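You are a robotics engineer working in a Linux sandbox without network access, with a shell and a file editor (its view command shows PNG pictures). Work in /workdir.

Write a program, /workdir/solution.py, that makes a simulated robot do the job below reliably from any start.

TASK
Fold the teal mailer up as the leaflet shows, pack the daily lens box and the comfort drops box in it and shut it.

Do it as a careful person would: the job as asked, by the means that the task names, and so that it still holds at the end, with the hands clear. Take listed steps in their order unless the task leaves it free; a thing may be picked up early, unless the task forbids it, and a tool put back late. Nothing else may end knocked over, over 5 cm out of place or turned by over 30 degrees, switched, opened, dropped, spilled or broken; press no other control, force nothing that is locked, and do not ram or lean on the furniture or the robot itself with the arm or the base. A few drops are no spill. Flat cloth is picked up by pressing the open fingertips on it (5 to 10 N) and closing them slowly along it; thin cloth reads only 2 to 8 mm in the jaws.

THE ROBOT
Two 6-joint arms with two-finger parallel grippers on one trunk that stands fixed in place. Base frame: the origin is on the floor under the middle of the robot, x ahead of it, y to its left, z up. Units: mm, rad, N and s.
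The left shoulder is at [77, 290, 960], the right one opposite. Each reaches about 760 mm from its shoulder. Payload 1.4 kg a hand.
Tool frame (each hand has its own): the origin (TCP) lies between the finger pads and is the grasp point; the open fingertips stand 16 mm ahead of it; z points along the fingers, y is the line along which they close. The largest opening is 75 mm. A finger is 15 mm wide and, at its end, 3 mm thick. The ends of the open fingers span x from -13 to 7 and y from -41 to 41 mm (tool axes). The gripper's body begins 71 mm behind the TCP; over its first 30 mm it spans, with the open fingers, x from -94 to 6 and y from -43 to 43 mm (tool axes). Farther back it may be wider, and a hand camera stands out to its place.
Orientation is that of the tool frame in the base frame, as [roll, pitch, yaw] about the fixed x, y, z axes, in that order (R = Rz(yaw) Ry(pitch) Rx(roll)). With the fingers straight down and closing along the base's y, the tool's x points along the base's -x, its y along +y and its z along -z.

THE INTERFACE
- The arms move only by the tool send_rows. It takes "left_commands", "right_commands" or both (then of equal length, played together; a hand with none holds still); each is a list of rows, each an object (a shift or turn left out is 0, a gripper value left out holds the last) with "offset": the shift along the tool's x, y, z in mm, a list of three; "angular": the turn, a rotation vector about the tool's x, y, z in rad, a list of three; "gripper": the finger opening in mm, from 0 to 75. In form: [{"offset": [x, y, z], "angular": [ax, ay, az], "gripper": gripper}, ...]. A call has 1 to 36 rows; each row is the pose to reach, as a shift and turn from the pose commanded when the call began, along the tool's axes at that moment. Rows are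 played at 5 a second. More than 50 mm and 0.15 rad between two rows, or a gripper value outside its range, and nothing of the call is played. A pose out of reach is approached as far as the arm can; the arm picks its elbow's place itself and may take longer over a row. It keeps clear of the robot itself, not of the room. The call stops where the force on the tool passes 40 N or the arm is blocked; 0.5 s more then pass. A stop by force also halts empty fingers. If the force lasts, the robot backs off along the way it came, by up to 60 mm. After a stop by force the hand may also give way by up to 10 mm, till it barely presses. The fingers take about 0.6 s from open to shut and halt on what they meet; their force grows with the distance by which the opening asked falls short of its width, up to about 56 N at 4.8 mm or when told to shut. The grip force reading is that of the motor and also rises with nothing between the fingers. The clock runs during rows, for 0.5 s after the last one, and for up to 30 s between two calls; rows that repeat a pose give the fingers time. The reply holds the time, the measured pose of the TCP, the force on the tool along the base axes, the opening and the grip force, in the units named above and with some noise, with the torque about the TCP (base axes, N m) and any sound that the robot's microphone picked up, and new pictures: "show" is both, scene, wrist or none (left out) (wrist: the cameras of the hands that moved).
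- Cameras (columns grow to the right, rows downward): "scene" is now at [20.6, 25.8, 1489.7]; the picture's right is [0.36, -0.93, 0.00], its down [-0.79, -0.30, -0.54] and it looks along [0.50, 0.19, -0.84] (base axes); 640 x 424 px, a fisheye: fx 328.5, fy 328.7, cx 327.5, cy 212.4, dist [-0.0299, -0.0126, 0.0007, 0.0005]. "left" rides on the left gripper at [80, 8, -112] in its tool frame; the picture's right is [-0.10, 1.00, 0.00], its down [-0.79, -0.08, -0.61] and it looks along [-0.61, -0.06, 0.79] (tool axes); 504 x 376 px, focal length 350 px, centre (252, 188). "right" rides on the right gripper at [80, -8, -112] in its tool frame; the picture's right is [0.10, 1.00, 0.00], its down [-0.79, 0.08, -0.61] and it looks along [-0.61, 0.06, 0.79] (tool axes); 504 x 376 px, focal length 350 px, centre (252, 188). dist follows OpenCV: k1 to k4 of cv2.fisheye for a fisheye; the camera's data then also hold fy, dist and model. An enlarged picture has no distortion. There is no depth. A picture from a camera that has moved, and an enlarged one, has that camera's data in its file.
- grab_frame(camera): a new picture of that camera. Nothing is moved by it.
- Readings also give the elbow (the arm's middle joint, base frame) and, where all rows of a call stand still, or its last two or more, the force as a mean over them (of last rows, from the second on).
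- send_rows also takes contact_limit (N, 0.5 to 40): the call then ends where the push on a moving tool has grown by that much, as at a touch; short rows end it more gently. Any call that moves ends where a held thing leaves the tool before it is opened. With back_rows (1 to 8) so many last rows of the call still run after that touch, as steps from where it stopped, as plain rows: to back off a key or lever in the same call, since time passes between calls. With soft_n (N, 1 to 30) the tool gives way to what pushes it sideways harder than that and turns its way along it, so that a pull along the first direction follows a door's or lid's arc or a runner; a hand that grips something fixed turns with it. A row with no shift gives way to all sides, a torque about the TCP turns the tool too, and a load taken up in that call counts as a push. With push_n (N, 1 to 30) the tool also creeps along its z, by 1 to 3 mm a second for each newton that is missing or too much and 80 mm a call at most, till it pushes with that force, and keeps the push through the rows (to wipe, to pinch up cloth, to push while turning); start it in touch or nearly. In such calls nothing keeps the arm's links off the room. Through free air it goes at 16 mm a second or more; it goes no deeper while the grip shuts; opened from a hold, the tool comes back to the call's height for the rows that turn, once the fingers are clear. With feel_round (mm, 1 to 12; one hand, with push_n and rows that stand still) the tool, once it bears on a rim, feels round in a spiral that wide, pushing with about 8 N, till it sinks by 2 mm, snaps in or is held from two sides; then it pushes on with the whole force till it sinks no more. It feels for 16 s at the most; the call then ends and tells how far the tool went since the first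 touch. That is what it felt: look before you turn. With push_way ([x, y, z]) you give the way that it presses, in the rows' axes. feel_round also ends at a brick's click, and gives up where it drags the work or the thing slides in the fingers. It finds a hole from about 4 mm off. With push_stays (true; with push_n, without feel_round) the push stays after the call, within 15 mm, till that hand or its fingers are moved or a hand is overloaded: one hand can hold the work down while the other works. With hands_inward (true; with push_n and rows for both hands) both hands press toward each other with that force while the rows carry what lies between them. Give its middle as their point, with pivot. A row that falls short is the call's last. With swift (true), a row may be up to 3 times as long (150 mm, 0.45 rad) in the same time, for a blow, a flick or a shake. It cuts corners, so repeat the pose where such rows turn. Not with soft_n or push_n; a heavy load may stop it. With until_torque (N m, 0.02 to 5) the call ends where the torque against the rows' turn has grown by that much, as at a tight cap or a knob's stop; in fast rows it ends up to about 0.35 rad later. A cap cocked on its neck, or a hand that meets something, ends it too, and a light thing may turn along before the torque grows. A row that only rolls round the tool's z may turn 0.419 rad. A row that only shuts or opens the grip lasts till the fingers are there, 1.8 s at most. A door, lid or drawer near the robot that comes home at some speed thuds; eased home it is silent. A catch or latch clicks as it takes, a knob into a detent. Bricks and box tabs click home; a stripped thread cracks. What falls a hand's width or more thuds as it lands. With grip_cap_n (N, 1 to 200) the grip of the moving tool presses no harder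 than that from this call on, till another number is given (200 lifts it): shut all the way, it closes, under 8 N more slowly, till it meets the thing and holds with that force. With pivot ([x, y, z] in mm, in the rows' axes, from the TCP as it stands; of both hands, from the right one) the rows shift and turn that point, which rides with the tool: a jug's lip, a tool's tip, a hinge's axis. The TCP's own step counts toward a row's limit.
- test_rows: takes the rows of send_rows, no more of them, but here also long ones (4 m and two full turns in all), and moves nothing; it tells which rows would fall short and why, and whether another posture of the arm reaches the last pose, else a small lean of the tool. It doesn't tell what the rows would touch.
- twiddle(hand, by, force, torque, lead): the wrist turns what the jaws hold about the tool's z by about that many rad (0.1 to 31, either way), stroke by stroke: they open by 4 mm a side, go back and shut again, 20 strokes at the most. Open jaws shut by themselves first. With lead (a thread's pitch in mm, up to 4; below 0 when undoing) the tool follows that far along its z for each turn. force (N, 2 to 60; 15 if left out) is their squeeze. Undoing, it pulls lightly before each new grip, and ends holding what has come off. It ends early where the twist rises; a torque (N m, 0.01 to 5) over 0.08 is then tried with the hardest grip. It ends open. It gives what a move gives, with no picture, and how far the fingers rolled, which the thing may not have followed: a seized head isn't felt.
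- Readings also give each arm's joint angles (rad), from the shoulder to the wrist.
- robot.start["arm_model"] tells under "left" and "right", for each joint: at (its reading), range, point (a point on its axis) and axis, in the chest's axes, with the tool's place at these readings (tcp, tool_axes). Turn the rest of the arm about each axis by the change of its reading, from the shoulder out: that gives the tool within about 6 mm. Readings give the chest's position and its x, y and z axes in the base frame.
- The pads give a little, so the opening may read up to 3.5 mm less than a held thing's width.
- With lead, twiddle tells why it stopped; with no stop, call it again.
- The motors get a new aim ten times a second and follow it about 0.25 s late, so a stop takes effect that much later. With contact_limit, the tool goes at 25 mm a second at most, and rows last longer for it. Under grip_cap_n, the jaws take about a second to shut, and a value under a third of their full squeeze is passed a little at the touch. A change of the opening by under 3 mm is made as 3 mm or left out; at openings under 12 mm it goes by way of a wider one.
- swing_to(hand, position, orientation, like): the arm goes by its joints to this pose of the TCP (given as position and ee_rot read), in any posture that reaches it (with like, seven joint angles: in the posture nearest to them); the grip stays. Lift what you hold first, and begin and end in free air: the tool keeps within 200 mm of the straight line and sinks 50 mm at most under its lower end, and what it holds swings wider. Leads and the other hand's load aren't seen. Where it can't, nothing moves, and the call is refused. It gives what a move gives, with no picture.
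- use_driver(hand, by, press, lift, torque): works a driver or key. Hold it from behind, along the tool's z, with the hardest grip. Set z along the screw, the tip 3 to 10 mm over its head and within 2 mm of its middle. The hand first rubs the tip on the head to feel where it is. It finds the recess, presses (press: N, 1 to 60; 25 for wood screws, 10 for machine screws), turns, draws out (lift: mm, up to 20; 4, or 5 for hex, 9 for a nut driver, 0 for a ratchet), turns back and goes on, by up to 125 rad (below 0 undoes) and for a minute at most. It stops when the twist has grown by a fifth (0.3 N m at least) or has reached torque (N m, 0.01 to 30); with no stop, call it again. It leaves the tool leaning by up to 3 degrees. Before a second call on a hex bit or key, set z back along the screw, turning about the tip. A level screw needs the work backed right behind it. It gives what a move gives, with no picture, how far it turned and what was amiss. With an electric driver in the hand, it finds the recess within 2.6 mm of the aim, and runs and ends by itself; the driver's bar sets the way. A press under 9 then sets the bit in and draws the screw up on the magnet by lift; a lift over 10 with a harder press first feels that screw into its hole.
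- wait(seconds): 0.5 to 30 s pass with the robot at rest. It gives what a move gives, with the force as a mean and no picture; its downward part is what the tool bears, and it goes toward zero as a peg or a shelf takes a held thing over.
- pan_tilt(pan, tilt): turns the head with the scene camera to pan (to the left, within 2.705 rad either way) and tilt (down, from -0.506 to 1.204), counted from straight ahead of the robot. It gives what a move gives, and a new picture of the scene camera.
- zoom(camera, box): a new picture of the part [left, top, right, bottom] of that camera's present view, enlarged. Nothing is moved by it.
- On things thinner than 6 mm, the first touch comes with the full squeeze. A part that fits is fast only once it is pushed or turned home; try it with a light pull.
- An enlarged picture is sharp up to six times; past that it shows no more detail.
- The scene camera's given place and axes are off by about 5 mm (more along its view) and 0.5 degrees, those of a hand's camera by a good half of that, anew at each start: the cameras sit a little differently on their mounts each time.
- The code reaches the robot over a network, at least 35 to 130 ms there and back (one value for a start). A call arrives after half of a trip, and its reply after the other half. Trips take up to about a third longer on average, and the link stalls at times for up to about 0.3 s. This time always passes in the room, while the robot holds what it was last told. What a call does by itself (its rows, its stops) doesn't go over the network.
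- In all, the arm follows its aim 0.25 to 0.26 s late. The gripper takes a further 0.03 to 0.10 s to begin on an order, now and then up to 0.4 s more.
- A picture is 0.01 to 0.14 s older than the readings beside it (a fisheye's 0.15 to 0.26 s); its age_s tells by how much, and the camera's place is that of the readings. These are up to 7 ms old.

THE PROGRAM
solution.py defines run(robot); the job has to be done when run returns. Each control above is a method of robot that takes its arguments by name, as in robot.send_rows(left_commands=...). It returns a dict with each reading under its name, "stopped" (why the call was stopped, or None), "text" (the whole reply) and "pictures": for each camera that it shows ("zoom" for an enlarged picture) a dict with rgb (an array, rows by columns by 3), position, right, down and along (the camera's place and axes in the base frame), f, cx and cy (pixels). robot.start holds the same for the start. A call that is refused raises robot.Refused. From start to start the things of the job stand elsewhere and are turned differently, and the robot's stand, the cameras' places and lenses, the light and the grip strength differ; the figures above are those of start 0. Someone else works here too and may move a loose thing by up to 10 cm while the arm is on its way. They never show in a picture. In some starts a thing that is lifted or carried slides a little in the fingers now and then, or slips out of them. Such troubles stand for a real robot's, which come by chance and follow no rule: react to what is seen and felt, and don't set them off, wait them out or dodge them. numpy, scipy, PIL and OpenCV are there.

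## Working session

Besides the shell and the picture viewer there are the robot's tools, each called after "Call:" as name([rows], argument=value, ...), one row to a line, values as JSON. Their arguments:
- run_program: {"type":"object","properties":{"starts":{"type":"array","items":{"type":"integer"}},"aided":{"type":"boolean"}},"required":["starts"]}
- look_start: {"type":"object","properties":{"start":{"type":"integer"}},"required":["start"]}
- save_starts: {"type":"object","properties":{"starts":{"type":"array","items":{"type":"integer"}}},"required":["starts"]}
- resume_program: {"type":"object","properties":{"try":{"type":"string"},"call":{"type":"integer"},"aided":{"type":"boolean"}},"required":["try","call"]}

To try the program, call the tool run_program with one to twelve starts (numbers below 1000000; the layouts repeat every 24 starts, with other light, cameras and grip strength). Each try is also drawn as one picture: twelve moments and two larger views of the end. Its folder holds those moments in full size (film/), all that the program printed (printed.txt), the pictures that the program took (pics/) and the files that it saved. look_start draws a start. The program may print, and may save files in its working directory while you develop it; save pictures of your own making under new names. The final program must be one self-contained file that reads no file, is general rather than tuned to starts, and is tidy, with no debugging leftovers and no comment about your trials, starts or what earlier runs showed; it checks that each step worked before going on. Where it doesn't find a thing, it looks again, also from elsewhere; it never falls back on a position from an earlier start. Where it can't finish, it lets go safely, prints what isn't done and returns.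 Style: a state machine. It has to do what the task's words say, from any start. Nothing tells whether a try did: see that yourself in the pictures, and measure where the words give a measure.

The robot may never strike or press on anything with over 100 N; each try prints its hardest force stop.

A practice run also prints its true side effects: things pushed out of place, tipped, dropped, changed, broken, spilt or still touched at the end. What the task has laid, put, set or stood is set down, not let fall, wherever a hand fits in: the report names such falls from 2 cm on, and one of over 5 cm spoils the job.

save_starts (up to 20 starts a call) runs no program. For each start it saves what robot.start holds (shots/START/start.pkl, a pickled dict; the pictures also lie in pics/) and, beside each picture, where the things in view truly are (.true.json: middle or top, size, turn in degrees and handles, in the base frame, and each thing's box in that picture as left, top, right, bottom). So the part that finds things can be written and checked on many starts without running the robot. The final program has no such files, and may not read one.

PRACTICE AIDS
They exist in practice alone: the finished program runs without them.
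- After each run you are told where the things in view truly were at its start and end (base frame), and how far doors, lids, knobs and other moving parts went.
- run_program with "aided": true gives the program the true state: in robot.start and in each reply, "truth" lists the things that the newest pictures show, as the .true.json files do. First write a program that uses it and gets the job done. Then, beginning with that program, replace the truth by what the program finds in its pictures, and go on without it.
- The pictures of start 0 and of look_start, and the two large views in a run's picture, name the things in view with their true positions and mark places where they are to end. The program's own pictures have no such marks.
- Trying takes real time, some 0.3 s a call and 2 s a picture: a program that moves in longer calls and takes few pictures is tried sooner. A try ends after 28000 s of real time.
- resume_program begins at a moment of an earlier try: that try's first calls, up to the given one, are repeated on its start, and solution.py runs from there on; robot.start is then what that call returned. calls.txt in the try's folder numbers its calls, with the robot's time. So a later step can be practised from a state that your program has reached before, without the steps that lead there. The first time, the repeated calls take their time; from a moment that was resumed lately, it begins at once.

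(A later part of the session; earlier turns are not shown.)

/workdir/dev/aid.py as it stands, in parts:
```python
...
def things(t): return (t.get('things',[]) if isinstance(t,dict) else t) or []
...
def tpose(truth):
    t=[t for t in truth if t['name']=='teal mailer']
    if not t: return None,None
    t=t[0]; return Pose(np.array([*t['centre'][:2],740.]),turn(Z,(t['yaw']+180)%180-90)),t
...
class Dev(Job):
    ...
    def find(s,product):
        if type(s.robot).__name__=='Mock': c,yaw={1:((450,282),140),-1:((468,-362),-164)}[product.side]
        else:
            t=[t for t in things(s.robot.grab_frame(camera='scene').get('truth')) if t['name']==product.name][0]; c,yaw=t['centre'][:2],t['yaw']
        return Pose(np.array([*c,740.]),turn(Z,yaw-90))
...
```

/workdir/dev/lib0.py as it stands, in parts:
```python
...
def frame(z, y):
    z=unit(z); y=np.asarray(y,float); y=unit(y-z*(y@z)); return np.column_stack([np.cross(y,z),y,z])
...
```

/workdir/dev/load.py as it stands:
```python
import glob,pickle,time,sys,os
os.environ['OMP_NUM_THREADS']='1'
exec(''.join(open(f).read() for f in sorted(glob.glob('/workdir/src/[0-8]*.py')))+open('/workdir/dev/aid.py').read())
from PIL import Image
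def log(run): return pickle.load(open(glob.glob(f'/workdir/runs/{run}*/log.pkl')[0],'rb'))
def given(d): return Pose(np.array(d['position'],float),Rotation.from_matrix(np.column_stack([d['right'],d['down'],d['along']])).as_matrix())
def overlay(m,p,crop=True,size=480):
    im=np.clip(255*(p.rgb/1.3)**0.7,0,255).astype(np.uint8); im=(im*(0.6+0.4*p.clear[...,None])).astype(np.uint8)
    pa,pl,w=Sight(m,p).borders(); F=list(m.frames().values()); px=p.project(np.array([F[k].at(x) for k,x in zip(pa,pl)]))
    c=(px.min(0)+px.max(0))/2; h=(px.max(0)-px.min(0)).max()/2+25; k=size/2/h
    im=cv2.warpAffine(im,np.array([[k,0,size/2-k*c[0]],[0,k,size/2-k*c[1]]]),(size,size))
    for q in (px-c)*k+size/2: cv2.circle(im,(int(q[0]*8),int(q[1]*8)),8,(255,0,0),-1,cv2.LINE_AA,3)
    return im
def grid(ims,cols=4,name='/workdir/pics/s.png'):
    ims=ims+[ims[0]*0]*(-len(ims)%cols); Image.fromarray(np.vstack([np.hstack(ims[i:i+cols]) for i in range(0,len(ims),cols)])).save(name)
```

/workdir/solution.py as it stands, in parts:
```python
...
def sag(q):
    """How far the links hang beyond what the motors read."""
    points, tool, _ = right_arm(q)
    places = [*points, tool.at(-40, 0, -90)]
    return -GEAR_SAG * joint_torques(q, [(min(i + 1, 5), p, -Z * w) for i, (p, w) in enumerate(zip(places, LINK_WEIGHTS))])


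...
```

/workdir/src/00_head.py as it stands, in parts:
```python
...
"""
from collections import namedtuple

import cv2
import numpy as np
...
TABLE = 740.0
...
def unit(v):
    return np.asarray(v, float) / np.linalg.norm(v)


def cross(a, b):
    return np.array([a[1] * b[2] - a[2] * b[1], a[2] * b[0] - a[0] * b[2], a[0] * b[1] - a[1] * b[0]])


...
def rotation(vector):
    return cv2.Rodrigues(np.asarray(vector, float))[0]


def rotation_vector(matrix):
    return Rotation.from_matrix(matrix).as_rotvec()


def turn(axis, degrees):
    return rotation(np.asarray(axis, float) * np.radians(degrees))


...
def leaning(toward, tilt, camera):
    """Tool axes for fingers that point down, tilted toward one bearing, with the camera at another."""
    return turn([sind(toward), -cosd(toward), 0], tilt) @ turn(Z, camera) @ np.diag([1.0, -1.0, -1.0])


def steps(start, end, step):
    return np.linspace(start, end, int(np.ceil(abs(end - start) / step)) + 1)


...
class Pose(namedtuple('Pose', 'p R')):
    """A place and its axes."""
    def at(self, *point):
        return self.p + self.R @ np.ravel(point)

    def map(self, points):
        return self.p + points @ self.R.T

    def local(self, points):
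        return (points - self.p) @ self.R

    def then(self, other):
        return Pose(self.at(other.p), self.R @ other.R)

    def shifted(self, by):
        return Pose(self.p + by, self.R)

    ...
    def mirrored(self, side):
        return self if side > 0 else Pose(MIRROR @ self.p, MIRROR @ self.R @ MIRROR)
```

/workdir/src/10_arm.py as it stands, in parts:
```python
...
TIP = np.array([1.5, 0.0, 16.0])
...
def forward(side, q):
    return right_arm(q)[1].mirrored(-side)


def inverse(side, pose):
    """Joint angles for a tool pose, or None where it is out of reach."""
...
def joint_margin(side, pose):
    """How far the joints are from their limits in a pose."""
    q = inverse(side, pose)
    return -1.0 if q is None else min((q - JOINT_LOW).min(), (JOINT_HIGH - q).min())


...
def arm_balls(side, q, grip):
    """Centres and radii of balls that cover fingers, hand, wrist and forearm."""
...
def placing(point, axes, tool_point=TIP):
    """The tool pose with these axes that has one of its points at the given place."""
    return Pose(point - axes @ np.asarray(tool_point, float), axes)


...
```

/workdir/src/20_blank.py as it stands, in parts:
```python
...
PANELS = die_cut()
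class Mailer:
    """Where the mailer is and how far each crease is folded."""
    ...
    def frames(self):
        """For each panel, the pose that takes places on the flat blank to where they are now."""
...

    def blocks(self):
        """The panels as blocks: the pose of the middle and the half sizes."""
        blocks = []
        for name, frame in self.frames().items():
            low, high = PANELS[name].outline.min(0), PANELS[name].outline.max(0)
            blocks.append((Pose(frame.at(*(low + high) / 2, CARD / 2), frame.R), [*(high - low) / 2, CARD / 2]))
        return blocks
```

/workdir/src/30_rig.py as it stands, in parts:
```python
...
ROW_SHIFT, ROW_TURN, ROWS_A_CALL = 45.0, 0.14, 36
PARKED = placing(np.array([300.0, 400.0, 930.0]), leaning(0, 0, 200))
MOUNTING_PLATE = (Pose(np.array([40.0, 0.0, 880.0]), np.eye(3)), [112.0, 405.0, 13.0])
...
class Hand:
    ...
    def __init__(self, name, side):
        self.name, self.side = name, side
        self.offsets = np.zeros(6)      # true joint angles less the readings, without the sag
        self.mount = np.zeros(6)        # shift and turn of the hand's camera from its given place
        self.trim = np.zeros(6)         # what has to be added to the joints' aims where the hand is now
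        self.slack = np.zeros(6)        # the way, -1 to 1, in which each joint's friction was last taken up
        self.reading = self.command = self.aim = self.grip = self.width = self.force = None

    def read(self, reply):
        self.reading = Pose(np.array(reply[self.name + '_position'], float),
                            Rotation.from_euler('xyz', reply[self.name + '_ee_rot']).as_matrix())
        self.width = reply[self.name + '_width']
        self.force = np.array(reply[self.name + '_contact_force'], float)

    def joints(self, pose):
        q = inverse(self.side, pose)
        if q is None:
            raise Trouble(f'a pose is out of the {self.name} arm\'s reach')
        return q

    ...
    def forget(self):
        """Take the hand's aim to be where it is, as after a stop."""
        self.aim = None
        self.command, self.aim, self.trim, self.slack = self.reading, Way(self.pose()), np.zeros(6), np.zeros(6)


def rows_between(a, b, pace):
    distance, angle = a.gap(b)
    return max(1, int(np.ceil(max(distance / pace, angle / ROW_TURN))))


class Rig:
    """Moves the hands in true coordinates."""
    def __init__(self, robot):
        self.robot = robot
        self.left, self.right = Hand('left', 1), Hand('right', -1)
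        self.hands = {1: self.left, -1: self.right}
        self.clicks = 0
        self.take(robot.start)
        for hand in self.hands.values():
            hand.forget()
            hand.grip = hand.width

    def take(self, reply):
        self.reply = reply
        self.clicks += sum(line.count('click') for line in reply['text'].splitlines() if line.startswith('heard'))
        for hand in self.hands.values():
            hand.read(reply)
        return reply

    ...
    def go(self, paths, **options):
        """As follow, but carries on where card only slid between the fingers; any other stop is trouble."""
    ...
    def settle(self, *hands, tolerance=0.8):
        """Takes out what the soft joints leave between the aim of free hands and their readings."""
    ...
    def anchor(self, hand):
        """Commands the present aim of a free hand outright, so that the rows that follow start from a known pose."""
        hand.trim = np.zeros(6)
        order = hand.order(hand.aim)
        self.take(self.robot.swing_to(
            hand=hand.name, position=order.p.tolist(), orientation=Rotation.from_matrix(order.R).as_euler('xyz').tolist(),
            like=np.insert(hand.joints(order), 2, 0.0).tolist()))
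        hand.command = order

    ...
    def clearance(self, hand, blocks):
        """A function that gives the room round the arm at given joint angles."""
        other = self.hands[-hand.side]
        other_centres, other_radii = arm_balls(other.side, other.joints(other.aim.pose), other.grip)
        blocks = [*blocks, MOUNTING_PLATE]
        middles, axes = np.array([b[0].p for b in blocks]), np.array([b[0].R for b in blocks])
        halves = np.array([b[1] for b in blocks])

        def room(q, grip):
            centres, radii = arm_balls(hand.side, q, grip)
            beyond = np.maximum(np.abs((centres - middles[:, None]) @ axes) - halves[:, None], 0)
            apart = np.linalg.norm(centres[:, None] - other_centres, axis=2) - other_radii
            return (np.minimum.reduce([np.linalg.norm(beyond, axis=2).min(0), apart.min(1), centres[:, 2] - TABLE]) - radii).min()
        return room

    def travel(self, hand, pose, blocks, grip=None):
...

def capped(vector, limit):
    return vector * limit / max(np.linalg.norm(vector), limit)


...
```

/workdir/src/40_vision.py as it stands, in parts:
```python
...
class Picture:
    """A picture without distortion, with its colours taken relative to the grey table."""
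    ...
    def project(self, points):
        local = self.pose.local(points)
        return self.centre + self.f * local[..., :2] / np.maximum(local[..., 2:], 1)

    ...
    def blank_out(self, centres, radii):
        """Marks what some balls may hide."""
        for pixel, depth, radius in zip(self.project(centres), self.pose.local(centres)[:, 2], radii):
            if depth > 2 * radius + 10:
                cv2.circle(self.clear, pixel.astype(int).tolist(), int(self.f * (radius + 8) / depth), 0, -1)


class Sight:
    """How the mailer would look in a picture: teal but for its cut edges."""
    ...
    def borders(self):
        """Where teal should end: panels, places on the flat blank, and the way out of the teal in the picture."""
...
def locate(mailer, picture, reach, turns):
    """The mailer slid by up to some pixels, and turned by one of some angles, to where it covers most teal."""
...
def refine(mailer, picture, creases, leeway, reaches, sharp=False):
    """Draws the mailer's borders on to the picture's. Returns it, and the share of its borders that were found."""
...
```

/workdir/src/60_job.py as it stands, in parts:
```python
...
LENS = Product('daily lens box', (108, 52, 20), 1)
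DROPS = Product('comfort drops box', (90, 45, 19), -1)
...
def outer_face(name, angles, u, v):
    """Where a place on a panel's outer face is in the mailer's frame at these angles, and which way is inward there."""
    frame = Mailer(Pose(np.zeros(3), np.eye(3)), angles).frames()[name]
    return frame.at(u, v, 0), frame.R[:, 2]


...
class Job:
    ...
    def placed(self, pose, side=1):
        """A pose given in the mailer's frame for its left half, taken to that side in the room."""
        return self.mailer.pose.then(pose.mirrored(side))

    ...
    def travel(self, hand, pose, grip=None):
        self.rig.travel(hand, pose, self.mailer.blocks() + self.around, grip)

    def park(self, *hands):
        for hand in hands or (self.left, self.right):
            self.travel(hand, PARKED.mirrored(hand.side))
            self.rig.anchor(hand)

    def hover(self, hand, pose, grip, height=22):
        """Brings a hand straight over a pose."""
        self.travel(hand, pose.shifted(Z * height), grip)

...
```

View /workdir/pics/s.png

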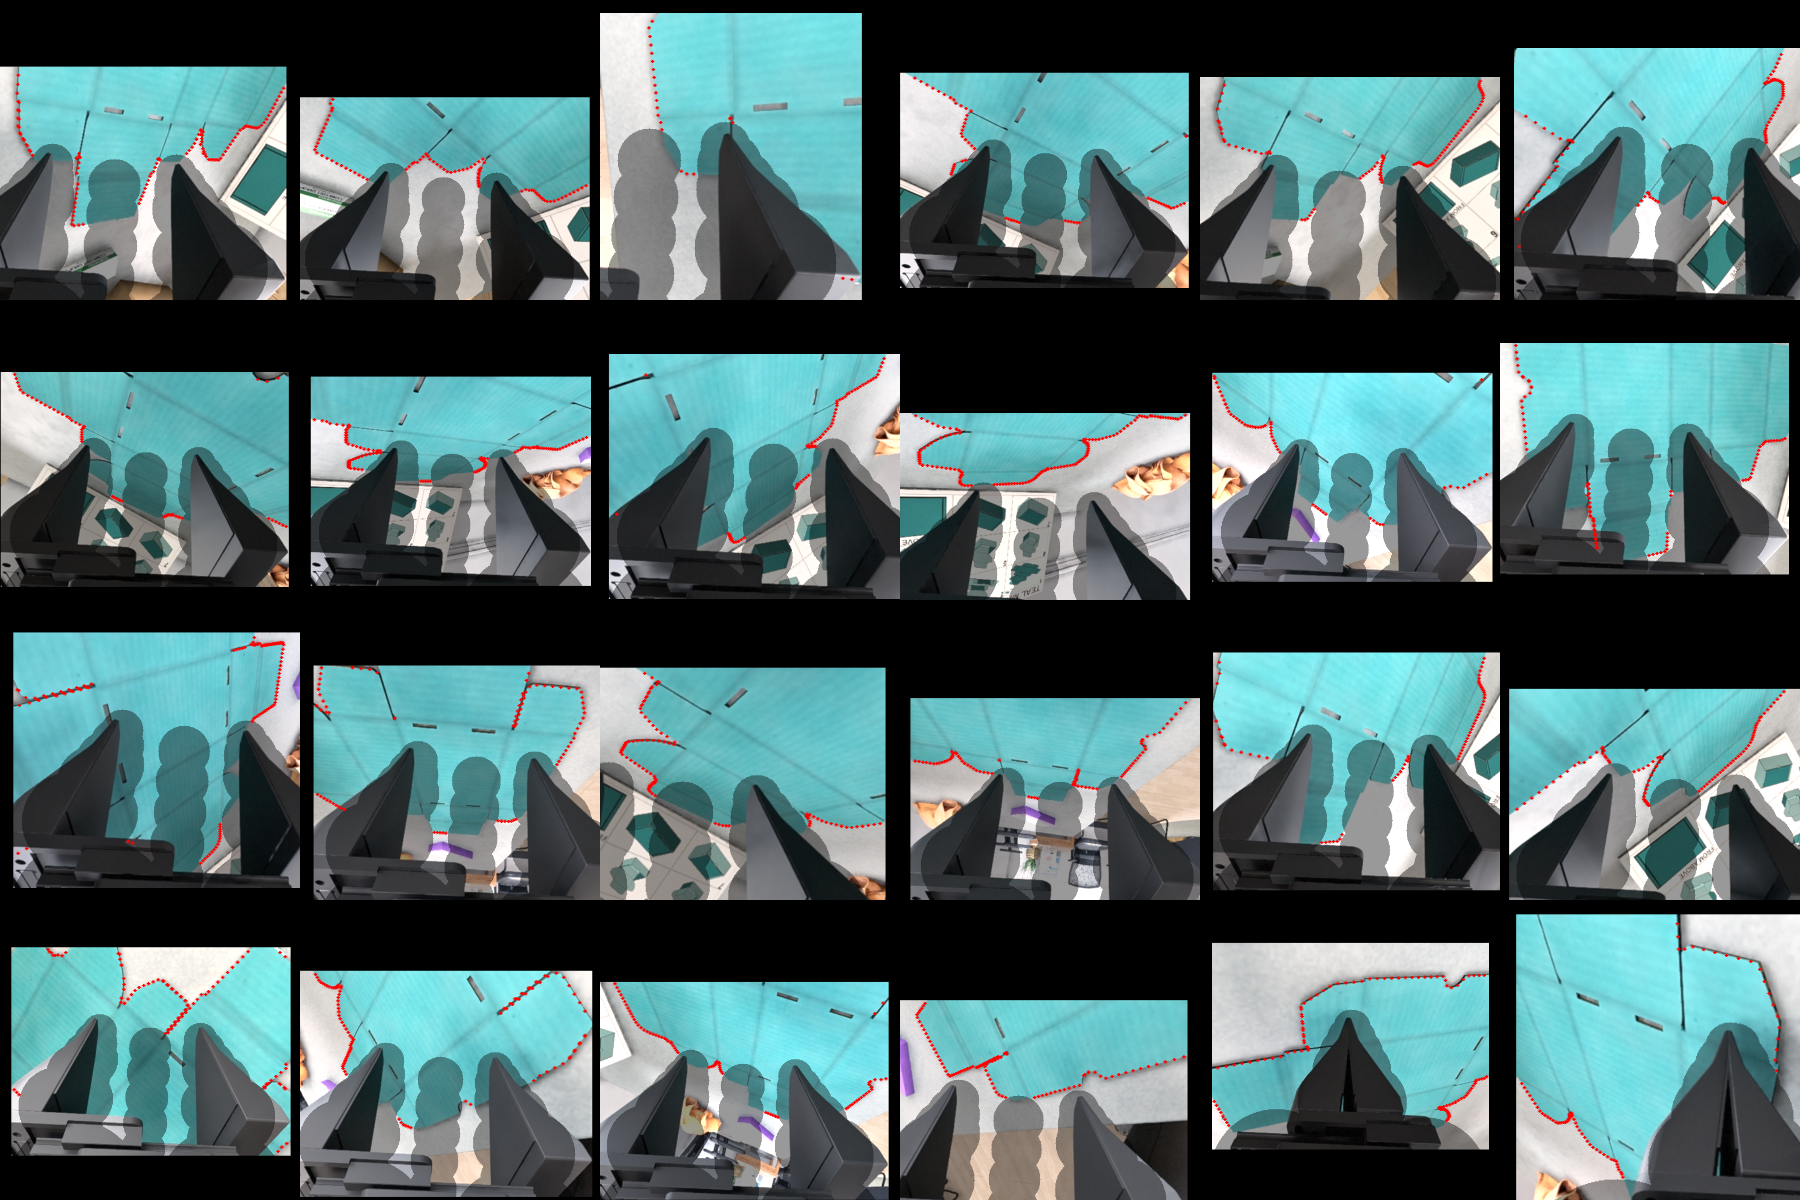

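```bash
cd /workdir; cat > dev/v8.py <<'E'
exec(open('/workdir/dev/load.py').read())
import itertools
st=pickle.load(open('shots/0/start.pkl','rb')); rig=Rig(type('R',(),{'start':st})); g=given(st['pictures']['left']); rd=rig.left.reading; MOUNT=Pose(rd.local(g.p),rd.R.T@g.R); print(MOUNT.p,np.round(MOUNT.R,2).tolist())
ray=MOUNT.R@unit([0,-80,350]); print(np.round(ray,2).tolist(),MOUNT.p)
def view(B,toward,tilt,cam,dist,u,v): return placing(B.at(u,v,0),leaning(toward,tilt,cam),np.array([80,8,-112])+dist*np.array([-0.42,-0.04,0.91]))
Bs=[Pose(np.array([x,y,740.]),turn(Z,a)) for x,y,a in((450,0,0),(415,140,5),(485,-135,-10),(415,-100,10),(480,100,0))]
def J(q,pt=None):
    def f(x):
        t=forward(1,q+x[:6]/1000)
        if pt is not None: return t.at(TIP)-Bs[0].p-[x[12],x[13],0]-np.cross([0,0,x[14]/1000],t.at(TIP)-Bs[0].p)
        c=t.then(Pose(x[6:9],rotation(x[9:12]/1000))); return np.r_[c.at(TIP)-[x[12],x[13],0]-np.cross([0,0,x[14]/1000],c.at(TIP)-Bs[0].p),200*(rotation_vector(c.R@forward(1,q).R.T)-[0,0,x[14]/1000])]
    return np.column_stack([(f(0.1*e)-f(0*e))/0.1 for e in np.eye(15)])
T=[]
for x in log('048')+log('047')+log('034')+log('026')+log('022')+log('051'):
    for s,(P,w) in x['hands'].items():
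        P=Pose(*P).mirrored(s); q=inverse(1,P)
        if q is not None and P.p[1]<250 and P.p[2]<930: T.append(J(q,1))
T=np.array(T); C=[]
dummy=dict(st['pictures']['left'])
for c in itertools.product((-135,-90,-45,0,90,180),(0,20,35,55),(60,90,120,150,180,210,240),(300,400),(20,90),(-40,40)):
    if c[1]==0 and c[0]: continue
    ok=0
    for B in Bs:
        P=view(B,*c); q=inverse(1,P)
        if q is None or joint_margin(1,P)<0.15: continue
        ce,ra=arm_balls(1,q,0)
        if (ce[:,2]-ra).min()>TABLE+105 and (ce[:,0]+ra).max()<660 and (np.linalg.norm(np.maximum(abs(ce-[40,0,880])-[112,405,13],0),axis=1)-ra).min()>60 and (np.hypot(ce[:,0],ce[:,1])-ra).min()>150 and (ce[:,1]-ra).min()>-290: ok+=1
        elif B is Bs[0]: ok-=9
    if ok<5: continue
    P=view(Bs[0],*c); q=inverse(1,P); p=Picture(dummy,P.then(MOUNT)); p.blank_out(*arm_balls(1,q,0)); m=Mailer(Bs[0]); pa,pl,w=Sight(m,p).borders()
    if len(pa)<150: continue
    tip=P.at(TIP); f=lambda x:(p.project(tip+x[:3]+(Bs[0].map(pl)-tip)@rotation(x[3:]/200).T)*w).sum(1)
    S=np.column_stack([(f(0.1*e)-f(0*e))/0.1 for e in np.eye(6)]); cov=np.linalg.inv(S.T@S/1.5**2)+0.5**2*np.eye(6)
    C.append((c,J(q),cov))
print(len(C)); pri=np.r_[[30]*6,[3]*3,[6]*3,4,4,10.]
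def err(sel):
    A=np.linalg.inv(sum(C[i][1].T@C[i][1] for i in sel)+np.diag(0.49/pri**2)); V=A@(sum(C[i][1].T@C[i][2]@C[i][1] for i in sel)+np.diag(0.49**2/pri**2))@A
    return np.sqrt(np.einsum('nij,jk,nik->',T,V,T)/len(T))
sel=[]
for n in range(10):
    sel.append(min(range(len(C)),key=lambda i:err(sel+[i]) if i not in sel else 99))
    for k in range(len(sel)): sel[k]=min(range(len(C)),key=lambda i:err(sel[:k]+[i]+sel[k+1:]) if i not in sel[:k]+sel[k+1:] else 99)
    if n>3: print(n+1,round(err(sel),2),sorted(C[i][0] for i in sel))
E
python3 dev/v8.py
```

```text
[  79.3    7.6 -111.7] [[-0.1, -0.79, -0.61], [1.0, -0.08, -0.06], [0.0, -0.61, 0.79]]
[-0.42, -0.04, 0.91] [  79.3    7.6 -111.7]
48
5 1.37 [(-90, 35, 120, 400, 20, -40), (-90, 35, 240, 300, 20, 40), (-45, 35, 240, 400, 90, -40), (0, 20, 90, 400, 20, 40), (0, 35, 120, 400, 90, 40)]
6 1.26 [(-90, 35, 120, 400, 20, -40), (-90, 35, 240, 300, 20, 40), (-45, 35, 120, 400, 20, 40), (-45, 35, 240, 400, 90, -40), (0, 20, 90, 400, 20, 40), (0, 35, 120, 400, 90, 40)]
7 1.17 [(-90, 35, 120, 400, 20, -40), (-90, 35, 240, 300, 20, -40), (-90, 55, 210, 400, 20, -40), (-45, 35, 120, 400, 20, 40), (-45, 35, 240, 400, 90, -40), (0, 20, 90, 400, 20, 40), (0, 35, 120, 400, 90, 40)]
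8 1.1 [(-90, 35, 120, 400, 20, -40), (-90, 35, 240, 300, 20, -40), (-90, 55, 210, 400, 20, -40), (-45, 20, 210, 400, 20, -40), (-45, 35, 120, 400, 20, 40), (0, 20, 90, 400, 20, 40), (0, 20, 150, 300, 20, 40), (0, 35, 60, 400, 90, 40)]
9 1.05 [(-90, 35, 120, 400, 20, -40), (-90, 35, 240, 300, 20, -40), (-90, 55, 210, 400, 20, -40), (-45, 35, 120, 400, 20, 40), (-45, 35, 240, 400, 90, -40), (0, 20, 90, 400, 20, 40), (0, 20, 150, 300, 20, 40), (0, 35, 60, 400, 90, 40), (0, 35, 120, 400, 90, 40)]
10 1.01 [(-90, 35, 120, 400, 20, -40), (-90, 35, 240, 300, 20, -40), (-90, 55, 210, 400, 20, -40), (-45, 20, 210, 400, 20, -40), (-45, 35, 120, 400, 20, 40), (-45, 35, 240, 400, 90, -40), (0, 20, 90, 400, 20, 40), (0, 20, 150, 300, 20, 40), (0, 35, 60, 400, 90, 40), (0, 35, 120, 400, 90, 40)]
```

```bash
cd /workdir; cat > dev/v9.py <<'E'
exec(open('/workdir/dev/v8.py').read().split("T=np.array(T); C=[]")[0].replace("print(","str((").replace("tolist())","tolist()))").replace("MOUNT.p)\ndef","MOUNT.p))\ndef"))
TQ=[]
for x in log('048')+log('047')+log('034')+log('026')+log('022')+log('051'):
    for s,(P,w) in x['hands'].items():
        P=Pose(*P).mirrored(s); q=inverse(1,P)
        if q is not None and P.p[1]<250 and P.p[2]<930: TQ.append(q)
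dummy=dict(st['pictures']['left']); pri=np.r_[[30]*6,[3]*3,[6]*3,4,4,10.]
for B in list(Bs):
  Bs[0]=B; T=np.array([J(q,1) for q in TQ[::4]]); C=[]
  for c in itertools.product((-90,-45,0,90,180),(0,20,35,50),range(60,241,30),(280,380)):
    P=view(B,*c,50,0); q=inverse(1,P)
    if q is None or joint_margin(1,P)<0.15 or (P.R@ray)[2]>-0.55: continue
    ce,ra=arm_balls(1,q,0)
    if not((ce[:,2]-ra).min()>TABLE+90 and (ce[:,0]+ra).max()<B.p[0]+230 and (np.linalg.norm(np.maximum(abs(ce-[40,0,880])-[112,405,13],0),axis=1)-ra).min()>60 and (np.hypot(ce[:,0],ce[:,1])-ra).min()>130 and (ce[:,1]-ra).min()>-330): continue
    p=Picture(dummy,P.then(MOUNT)); p.blank_out(*arm_balls(1,q,0)); m=Mailer(B); pa,pl,w=Sight(m,p).borders()
    tip=P.at(TIP); f=lambda x:(p.project(tip+x[:3]+(B.map(pl)-tip)@rotation(x[3:]/200).T)*w).sum(1)
    S=np.column_stack([(f(0.1*e)-f(0*e))/0.1 for e in np.eye(6)]); cov=np.linalg.inv(S.T@S/1.5**2)+0.5**2*np.eye(6)
    C.append((c,J(q),cov,q,len(pa)))
  def err(sel):
    A=np.linalg.inv(sum(C[i][1].T@C[i][1] for i in sel)+np.diag(0.49/pri**2)); V=A@(sum(C[i][1].T@C[i][2]@C[i][1] for i in sel)+np.diag(0.49**2/pri**2))@A
    return np.sqrt(np.einsum('nij,jk,nik->',T,V,T)/len(T))
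  Q=np.array([c[3] for c in C]); sel=[0]; e=[]
  for n in range(11):
    sel.append(int(np.argmax(np.linalg.norm(Q[:,None]-Q[sel],axis=2).min(1)))); e.append(round(err(sel),2))
  s2=[]
  for n in range(9): s2.append(min(range(len(C)),key=lambda i:err(s2+[i]) if i not in s2 else 99))
  print(B.p,len(C),'fps',np.array(e[4:]).tolist(),'opt9',round(err(s2),2),[C[i][4] for i in sel], [round(np.sqrt(np.trace(C[i][2][:3,:3])),1).item() for i in sel])
E
python3 dev/v9.py
```

```text
[450.   0. 740.] 70 fps [1.2, 1.11, 1.06, 1.03, 0.99, 0.95, 0.94] opt9 0.84 [141, 130, 174, 115, 138, 136, 173, 192, 143, 180, 157, 118] [1.5, 1.6, 2.0, 3.0, 1.3, 1.8, 1.8, 1.4, 2.0, 1.6, 1.5, 1.9]
[415. 140. 740.] 98 fps [1.26, 1.16, 1.07, 1.04, 1.04, 0.99, 0.98] opt9 0.91 [145, 159, 111, 171, 134, 122, 166, 156, 174, 135, 162, 180] [1.6, 1.4, 1.3, 1.6, 1.5, 1.5, 1.5, 1.4, 1.8, 2.1, 1.4, 1.2]
[ 485. -135.  740.] 33 fps [1.43, 1.32, 1.17, 1.16, 1.13, 1.09, 1.06] opt9 0.99 [153, 135, 137, 147, 185, 167, 137, 179, 165, 109, 92, 111] [1.8, 1.6, 1.3, 1.9, 1.6, 1.5, 1.2, 1.4, 1.8, 1.6, 1.4, 1.5]
[ 415. -100.  740.] 65 fps [1.25, 1.19, 1.13, 1.06, 1.06, 0.97, 0.94] opt9 0.92 [158, 130, 171, 128, 173, 149, 154, 118, 181, 109, 175, 137] [1.4, 1.6, 2.2, 2.1, 1.7, 1.4, 1.2, 1.4, 1.5, 2.5, 1.8, 1.6]
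[480. 100. 740.] 65 fps [1.08, 1.01, 0.97, 0.96, 0.97, 0.94, 0.91] opt9 0.84 [141, 177, 115, 115, 192, 161, 140, 130, 169, 107, 113, 135] [1.5, 1.4, 3.0, 1.1, 1.4, 1.3, 1.3, 1.6, 1.5, 2.0, 1.6, 1.4]
```

```bash
cd /workdir; python3 - <<'E'
s=open('src/00_head.py').read()
s=s.replace('''    def shifted(self, by):''','''    def inverted(self):
        return Pose(-self.p @ self.R, self.R.T)

    def shifted(self, by):''')
s=s.replace("from collections import namedtuple\n","from collections import namedtuple\nfrom itertools import product as combinations\n")
s=s.rstrip()+'''


ORIGIN = Pose(np.zeros(3), np.eye(3))


def on_table(x, y, yaw):
    return Pose(np.array([x, y, TABLE]), turn(Z, yaw))


def yaw_of(pose):
    return np.degrees(np.arctan2(pose.R[1, 0], pose.R[0, 0]))


def levelled(pose):
    return on_table(*pose.p[:2], yaw_of(pose))


'''
open('src/00_head.py','w').write(s)
for f in ('src/60_job.py','src/62_close.py'):
    s=open(f).read().replace("Pose(np.zeros(3), np.eye(3))","ORIGIN"); open(f,'w').write(s)
s=open('src/30_rig.py').read()
s=s.replace("PARKED = placing(np.array([300.0, 400.0, 930.0]), leaning(0, 0, 200))","PARKED = placing(np.array([270.0, 460.0, 935.0]), leaning(0, 0, 200))")
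s=s.replace('''        self.mount = np.zeros(6)        # shift and turn of the hand's camera from its given place
''','''        self.mount = None               # the pose of the hand's camera in the tool's frame
''')
s=s.replace('''            hand.grip = hand.width

''','''            hand.grip = hand.width
            hand.mount = hand.reading.inverted().then(given_pose(robot.start['pictures'][hand.name]))

''')
s=s.replace('''def rows_between(''','''def given_pose(data):
    """The pose of a camera as its data tell it."""
    axes = Rotation.from_matrix(np.column_stack([data['right'], data['down'], data['along']])).as_matrix()
    return Pose(np.array(data['position'], float), axes)


def rows_between(''')
open('src/30_rig.py','w').write(s)
s=open('src/20_blank.py').read()
s=s.replace('''    def blocks(self):''','''    def corners(self):
        return np.vstack([frame.map(np.insert(PANELS[name].outline, 2, 0, axis=1)) for name, frame in self.frames().items()])

    def blocks(self):''')
open('src/20_blank.py','w').write(s)
E
cat > src/50_eyes.py <<'E'
HEAD_TILT = 1.15
VIEW_RAY = np.array([-0.42, -0.04, 0.91])       # what the left hand's camera sees above the fingers, in tool axes
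VIEWS_AN_ARM = 10

# One look at the flat blank from a hand: the joints' readings, and the camera's pose in the blank's frame.
Bearing = namedtuple('Bearing', 'hand joints blank camera')


class Eyes:
    """Takes pictures and places them in the frame in which the hands work."""

    def __init__(self, rig):
        self.rig, self.robot = rig, rig.robot
        self.fix = ORIGIN       # takes the scene camera from its given pose to its true one
        self.scene = rig.take(self.robot.pan_tilt(pan=0.0, tilt=HEAD_TILT))['pictures']['scene']

    def picture(self, data, pose):
        picture = Picture(data, pose)
        for hand in self.rig.hands.values():
            picture.blank_out(*arm_balls(hand.side, hand.joints(hand.pose()), max(hand.width, 0)))
        return picture

    def from_head(self, points, margin):
        """An enlarged picture of some points and of so many mm round them."""
        scene, local = self.scene, self.fix.then(given_pose(self.scene)).local(np.reshape(points, (-1, 3)))
        sideways = np.linalg.norm(local[:, :2], axis=1, keepdims=True) + 1e-9
        pixels = [scene['cx'], scene['cy']] + scene['f'] * local[:, :2] / sideways * np.arctan2(sideways, local[:, 2:])
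        middle = (pixels.min(0) + pixels.max(0)) / 2
        half = max(np.ptp(pixels, axis=0).max() / 2 + margin * scene['f'] / 750, 54)
        box = np.clip([middle - half, middle + half], 0, scene['rgb'].shape[1::-1])
        data = self.robot.zoom(camera='scene', box=box.ravel().tolist())['pictures']['zoom']
        return self.picture(data, self.fix.then(given_pose(data)))

    def from_hand(self, hand):
        data = self.robot.grab_frame(camera=hand.name)['pictures'][hand.name]
        return self.picture(data, hand.pose().then(hand.mount))

    def level(self, seen):
        """Corrects the scene camera so that a pose seen on the table comes to lie on it."""
        self.fix = levelled(seen).then(seen.inverted()).then(self.fix)

    def bearing(self, hand, blank):
        """Finds the flat blank in the picture of a hand that stands still. None if it does not show well."""
        picture, leeway = self.from_hand(hand), (25, 25, 20, 4, 4, 4)
        seen = locate(Mailer(blank), picture, 72, (-6, -3, 0, 3, 6))
        seen = refine(seen, picture, [], leeway, (24, 16, 10, 6), sharp=True)[0]
        seen, share = refine(seen, picture, [], leeway, (4, 3, 3), sharp=True)
        if share > 0.8 and len(Sight(seen, picture).borders()[0]) > 90:
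            return Bearing(hand, hand.joints(hand.reading), blank, seen.pose.inverted().then(picture.pose))
        return None

    def calibrate(self, bearings):
        """Finds the joints' offsets, the cameras' mounts and the scene camera's shift that explain the bearings."""
        first, centre = {hand: 12 * i for i, hand in enumerate(self.rig.hands.values())}, bearings[0].blank
        spread = np.array([*([0.03] * 6 + [3] * 3 + [0.006] * 3) * 2, 8, 8, 0.6])

        def unpack(x, hand):
            x = x[first[hand]:]
            return x[:6], Pose(x[6:9], rotation(x[9:12])).then(hand.mount)

        def shift(x):
            return centre.then(Pose(np.array([x[24], x[25], 0]), turn(Z, x[26]))).then(centre.inverted())

        def misfits(x):
            rows = []
            for hand, q, blank, camera in bearings:
                offsets, mount = unpack(x, hand)
                borne, seen = forward(hand.side, q + offsets + sag(q)), shift(x).then(blank).then(camera).then(mount.inverted())
                rows.append([*borne.at(TIP) - seen.at(TIP), *200 * rotation_vector(borne.R @ seen.R.T)])
            return np.array(rows)

        x = spread * least_squares(lambda z: np.append(misfits(z * spread), 0.7 * z), np.zeros(27), loss='soft_l1').x
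        misfit = np.median(np.linalg.norm(misfits(x)[:, :3], axis=1))
        for hand in first:
            hand.offsets, hand.mount = unpack(x, hand)
        self.fix = shift(x).then(self.fix)
        return misfit


def calibration_views(side, blank):
    """Poses from which a hand sees the flat blank well, with its joints set as differently as can be."""
    views = []
    for toward, tilt, camera, distance in combinations((-90, -45, 0, 90, 180), (0, 20, 35, 50), range(60, 241, 30), (280, 380)):
        pose = placing(np.zeros(3), leaning(toward, tilt, camera), np.array([80, 8, -112]) + distance * VIEW_RAY)
        steep, pose = (pose.R @ VIEW_RAY)[2] < -0.55, pose.mirrored(side).shifted(blank.at(50, 0, 0))
        if steep and joint_margin(side, pose) > 0.15:
            centres, radii = arm_balls(side, inverse(side, pose), 0)
            low, high = (centres - radii[:, None]).min(0), (centres + radii[:, None]).max(0)
            if low[2] > TABLE + 90 and low[0] > 130 and high[0] < blank.p[0] + 230 and max(-low[1] * side, -high[1] * side) < 330 \
                    and room_from([MOUNTING_PLATE], centres, radii) > 60:
                views.append(inverse(side, pose))
    views, chosen = np.array(views), [0]
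    while len(chosen) < min(VIEWS_AN_ARM, len(views)):
        chosen.append(np.argmax(np.linalg.norm(views[:, None] - views[chosen], axis=2).min(1)))
    return [forward(side, q) for q in sorted(views[chosen], key=lambda q: q[5])]


E
python3 - <<'E'
s=open('/workdir/src/30_rig.py').read()
old=s[s.index("        blocks = [*blocks, MOUNTING_PLATE]"):s.index("        return room\n")]
s=s.replace(old,'''        blocks = stacked([*blocks, MOUNTING_PLATE])

        def room(q, grip):
            centres, radii = arm_balls(hand.side, q, grip)
            apart = np.linalg.norm(centres[:, None] - other_centres, axis=2) - other_radii
            return (np.minimum.reduce([distances(blocks, centres), apart.min(1), centres[:, 2] - TABLE]) - radii).min()
''')
s=s.replace('''def capped(''','''def stacked(blocks):
    """The middles, axes and half sizes of blocks, as arrays."""
    return [np.array(column) for column in zip(*((*pose, half) for pose, half in blocks))]


def distances(blocks, points):
    """How far each point is from the nearest of some stacked blocks."""
    middles, axes, halves = blocks
    return np.linalg.norm(np.maximum(np.abs((points - middles[:, None]) @ axes) - halves[:, None], 0), axis=2).min(0)


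def capped(''')
open('/workdir/src/30_rig.py','w').write(s)
s=open('/workdir/src/50_eyes.py').read()
s=s.replace("room_from([MOUNTING_PLATE], centres, radii) > 60","(distances(stacked([MOUNTING_PLATE]), centres) - radii).min() > 60")
open('/workdir/src/50_eyes.py','w').write(s)
E
cp dev/aid.py dev/aid_old.py
cat > dev/w_survey.py <<'E'
def work(d):
    rig=d.rig; R=d.robot; L=[]
    def save(tag,r,cam,**k): L.append(dict(tag=tag,pic=r['pictures'][cam],truth=things(r.get('truth')),hands={s:(tuple(h.reading),h.width) for s,h in rig.hands.items()},**k))
    z0,g0=R.zoom,R.grab_frame
    class W:
        def __getattr__(s,k): return getattr(R,k)
        def zoom(s,**k): r=z0(**k); save('zoom',r,'zoom'); return r
        def grab_frame(s,**k): r=g0(**k); save(k['camera'],r,k['camera']); return r
    rig.robot=W(); eyes=Eyes(rig); d.scene=eyes.scene
    try:
        for h in rig.hands.values(): rig.anchor(h)
        for h in rig.hands.values(): rig.travel(h,PARKED.mirrored(h.side),[],0); rig.anchor(h)
        wide=eyes.from_head([[290,-450,740],[290,450,740],[720,0,740]],10)
        m=locate(Mailer(on_table(450,0,0)),wide,200,steps(-60,60,5))
        p=eyes.from_head(m.corners(),30); m=locate(m,p,24,(-3,0,3)); m,q=refine(m,p,[],(20,20,8,.7,.7,10),(16,10,6,4,3,3)); eyes.level(m.pose); blank=levelled(m.pose); d.mailer=Mailer(blank)
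        T=tpose(L[-1]['truth'])[0]; print('q',round(q,2),'seen-true',m.pose.p-T.p,round(yaw_of(blank)-yaw_of(T),1))
        B=[]
        for h in rig.hands.values():
            for P in calibration_views(h.side,blank):
                d.travel(h,P,0); rig.go({h:[h.aim]},hold=1); b=eyes.bearing(h,blank); B+=[b] if b else []
            d.park(h)
        print(len(B),'misfit',round(eyes.calibrate(B),2),'t',rig.reply['clock'])
        for h in rig.hands.values(): h.forget(); rig.anchor(h); print(h.name,h.offsets*1000,h.mount.p)
        p=eyes.from_head(m.corners(),30); m,q=refine(Mailer(blank),p,[],(20,20,.5,.3,.3,10),(16,10,6,4,3,3)); T=tpose(L[-1]['truth'])[0]; print('cal-true',m.pose.p-T.p,round(yaw_of(m.pose)-yaw_of(T),1)); d.mailer=m
        L[-1]['fix']=tuple(eyes.fix); L[-1]['cal']={s:(h.offsets,tuple(h.mount)) for s,h in rig.hands.items()}
        eyes.from_head([[290,-250,740],[290,250,740]],40); L[-1]['tag']='edge'
        for pr in (LENS,DROPS):
            f=d.find(pr); eyes.from_head(f.p,110); L[-1]['tag']='prod'; h=rig.hands[pr.side]
            grasp = placing(np.array([0, 17, 4]), leaning(0, 0, 90), (1.5, 0, 16)).mirrored(h.side)
            pose=max([f.then(Pose(np.zeros(3), turn(Z, half))).then(grasp) for half in (0, 180)],key=lambda pose: joint_margin(h.side, pose))
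            d.hover(h,pose,75,70); rig.settle(h); eyes.from_hand(h); L[-1]['tag']='hover'; d.park(h)
        for h in rig.hands.values():
            e=[]
            for sp,ax in (((0,150,35),leaning(-90,30,180)),((20,170,45),leaning(-90,55,170)),((-60,140,35),leaning(-60,20,100))):
                P=d.placed(placing(np.array(sp,float),ax),h.side)
                if joint_margin(h.side,P)<0.1: continue
                d.travel(h,P,0); rig.settle(h); p=eyes.from_hand(h); L[-1]['tag']='test'; s,q=refine(m,p,[],(5,5,5,1,1,1),(10,6,4,3,3),True); tip=h.pose().at(TIP); e.append(np.round(s.pose.at(m.pose.local(tip))-tip,1).tolist()+[round(float(q),2)])
            print('test',h.name,e); d.park(h)
    finally: pickle.dump(L,open('survey.pkl','wb'))
E
cat src/[0-8]*.py dev/aid.py dev/w_survey.py > solution.py; python3 - <<'E'
exec(open('/workdir/dev/load.py').read())
t=time.time()
for b in ((461,-58,4),(483,-112,-28),(413,138,5)):
    print([len(calibration_views(s,on_table(*b))) for s in (1,-1)],time.time()-t)
print(joint_margin(1,PARKED),inverse(1,PARKED))
E
```

```text
[10, 10] 0.07593321800231934
[10, 10] 0.14081358909606934
[10, 10] 0.22128057479858398
0.3238252115132523 [-0.6  0.1  1.8  1.2  1.6 -0.3]
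```

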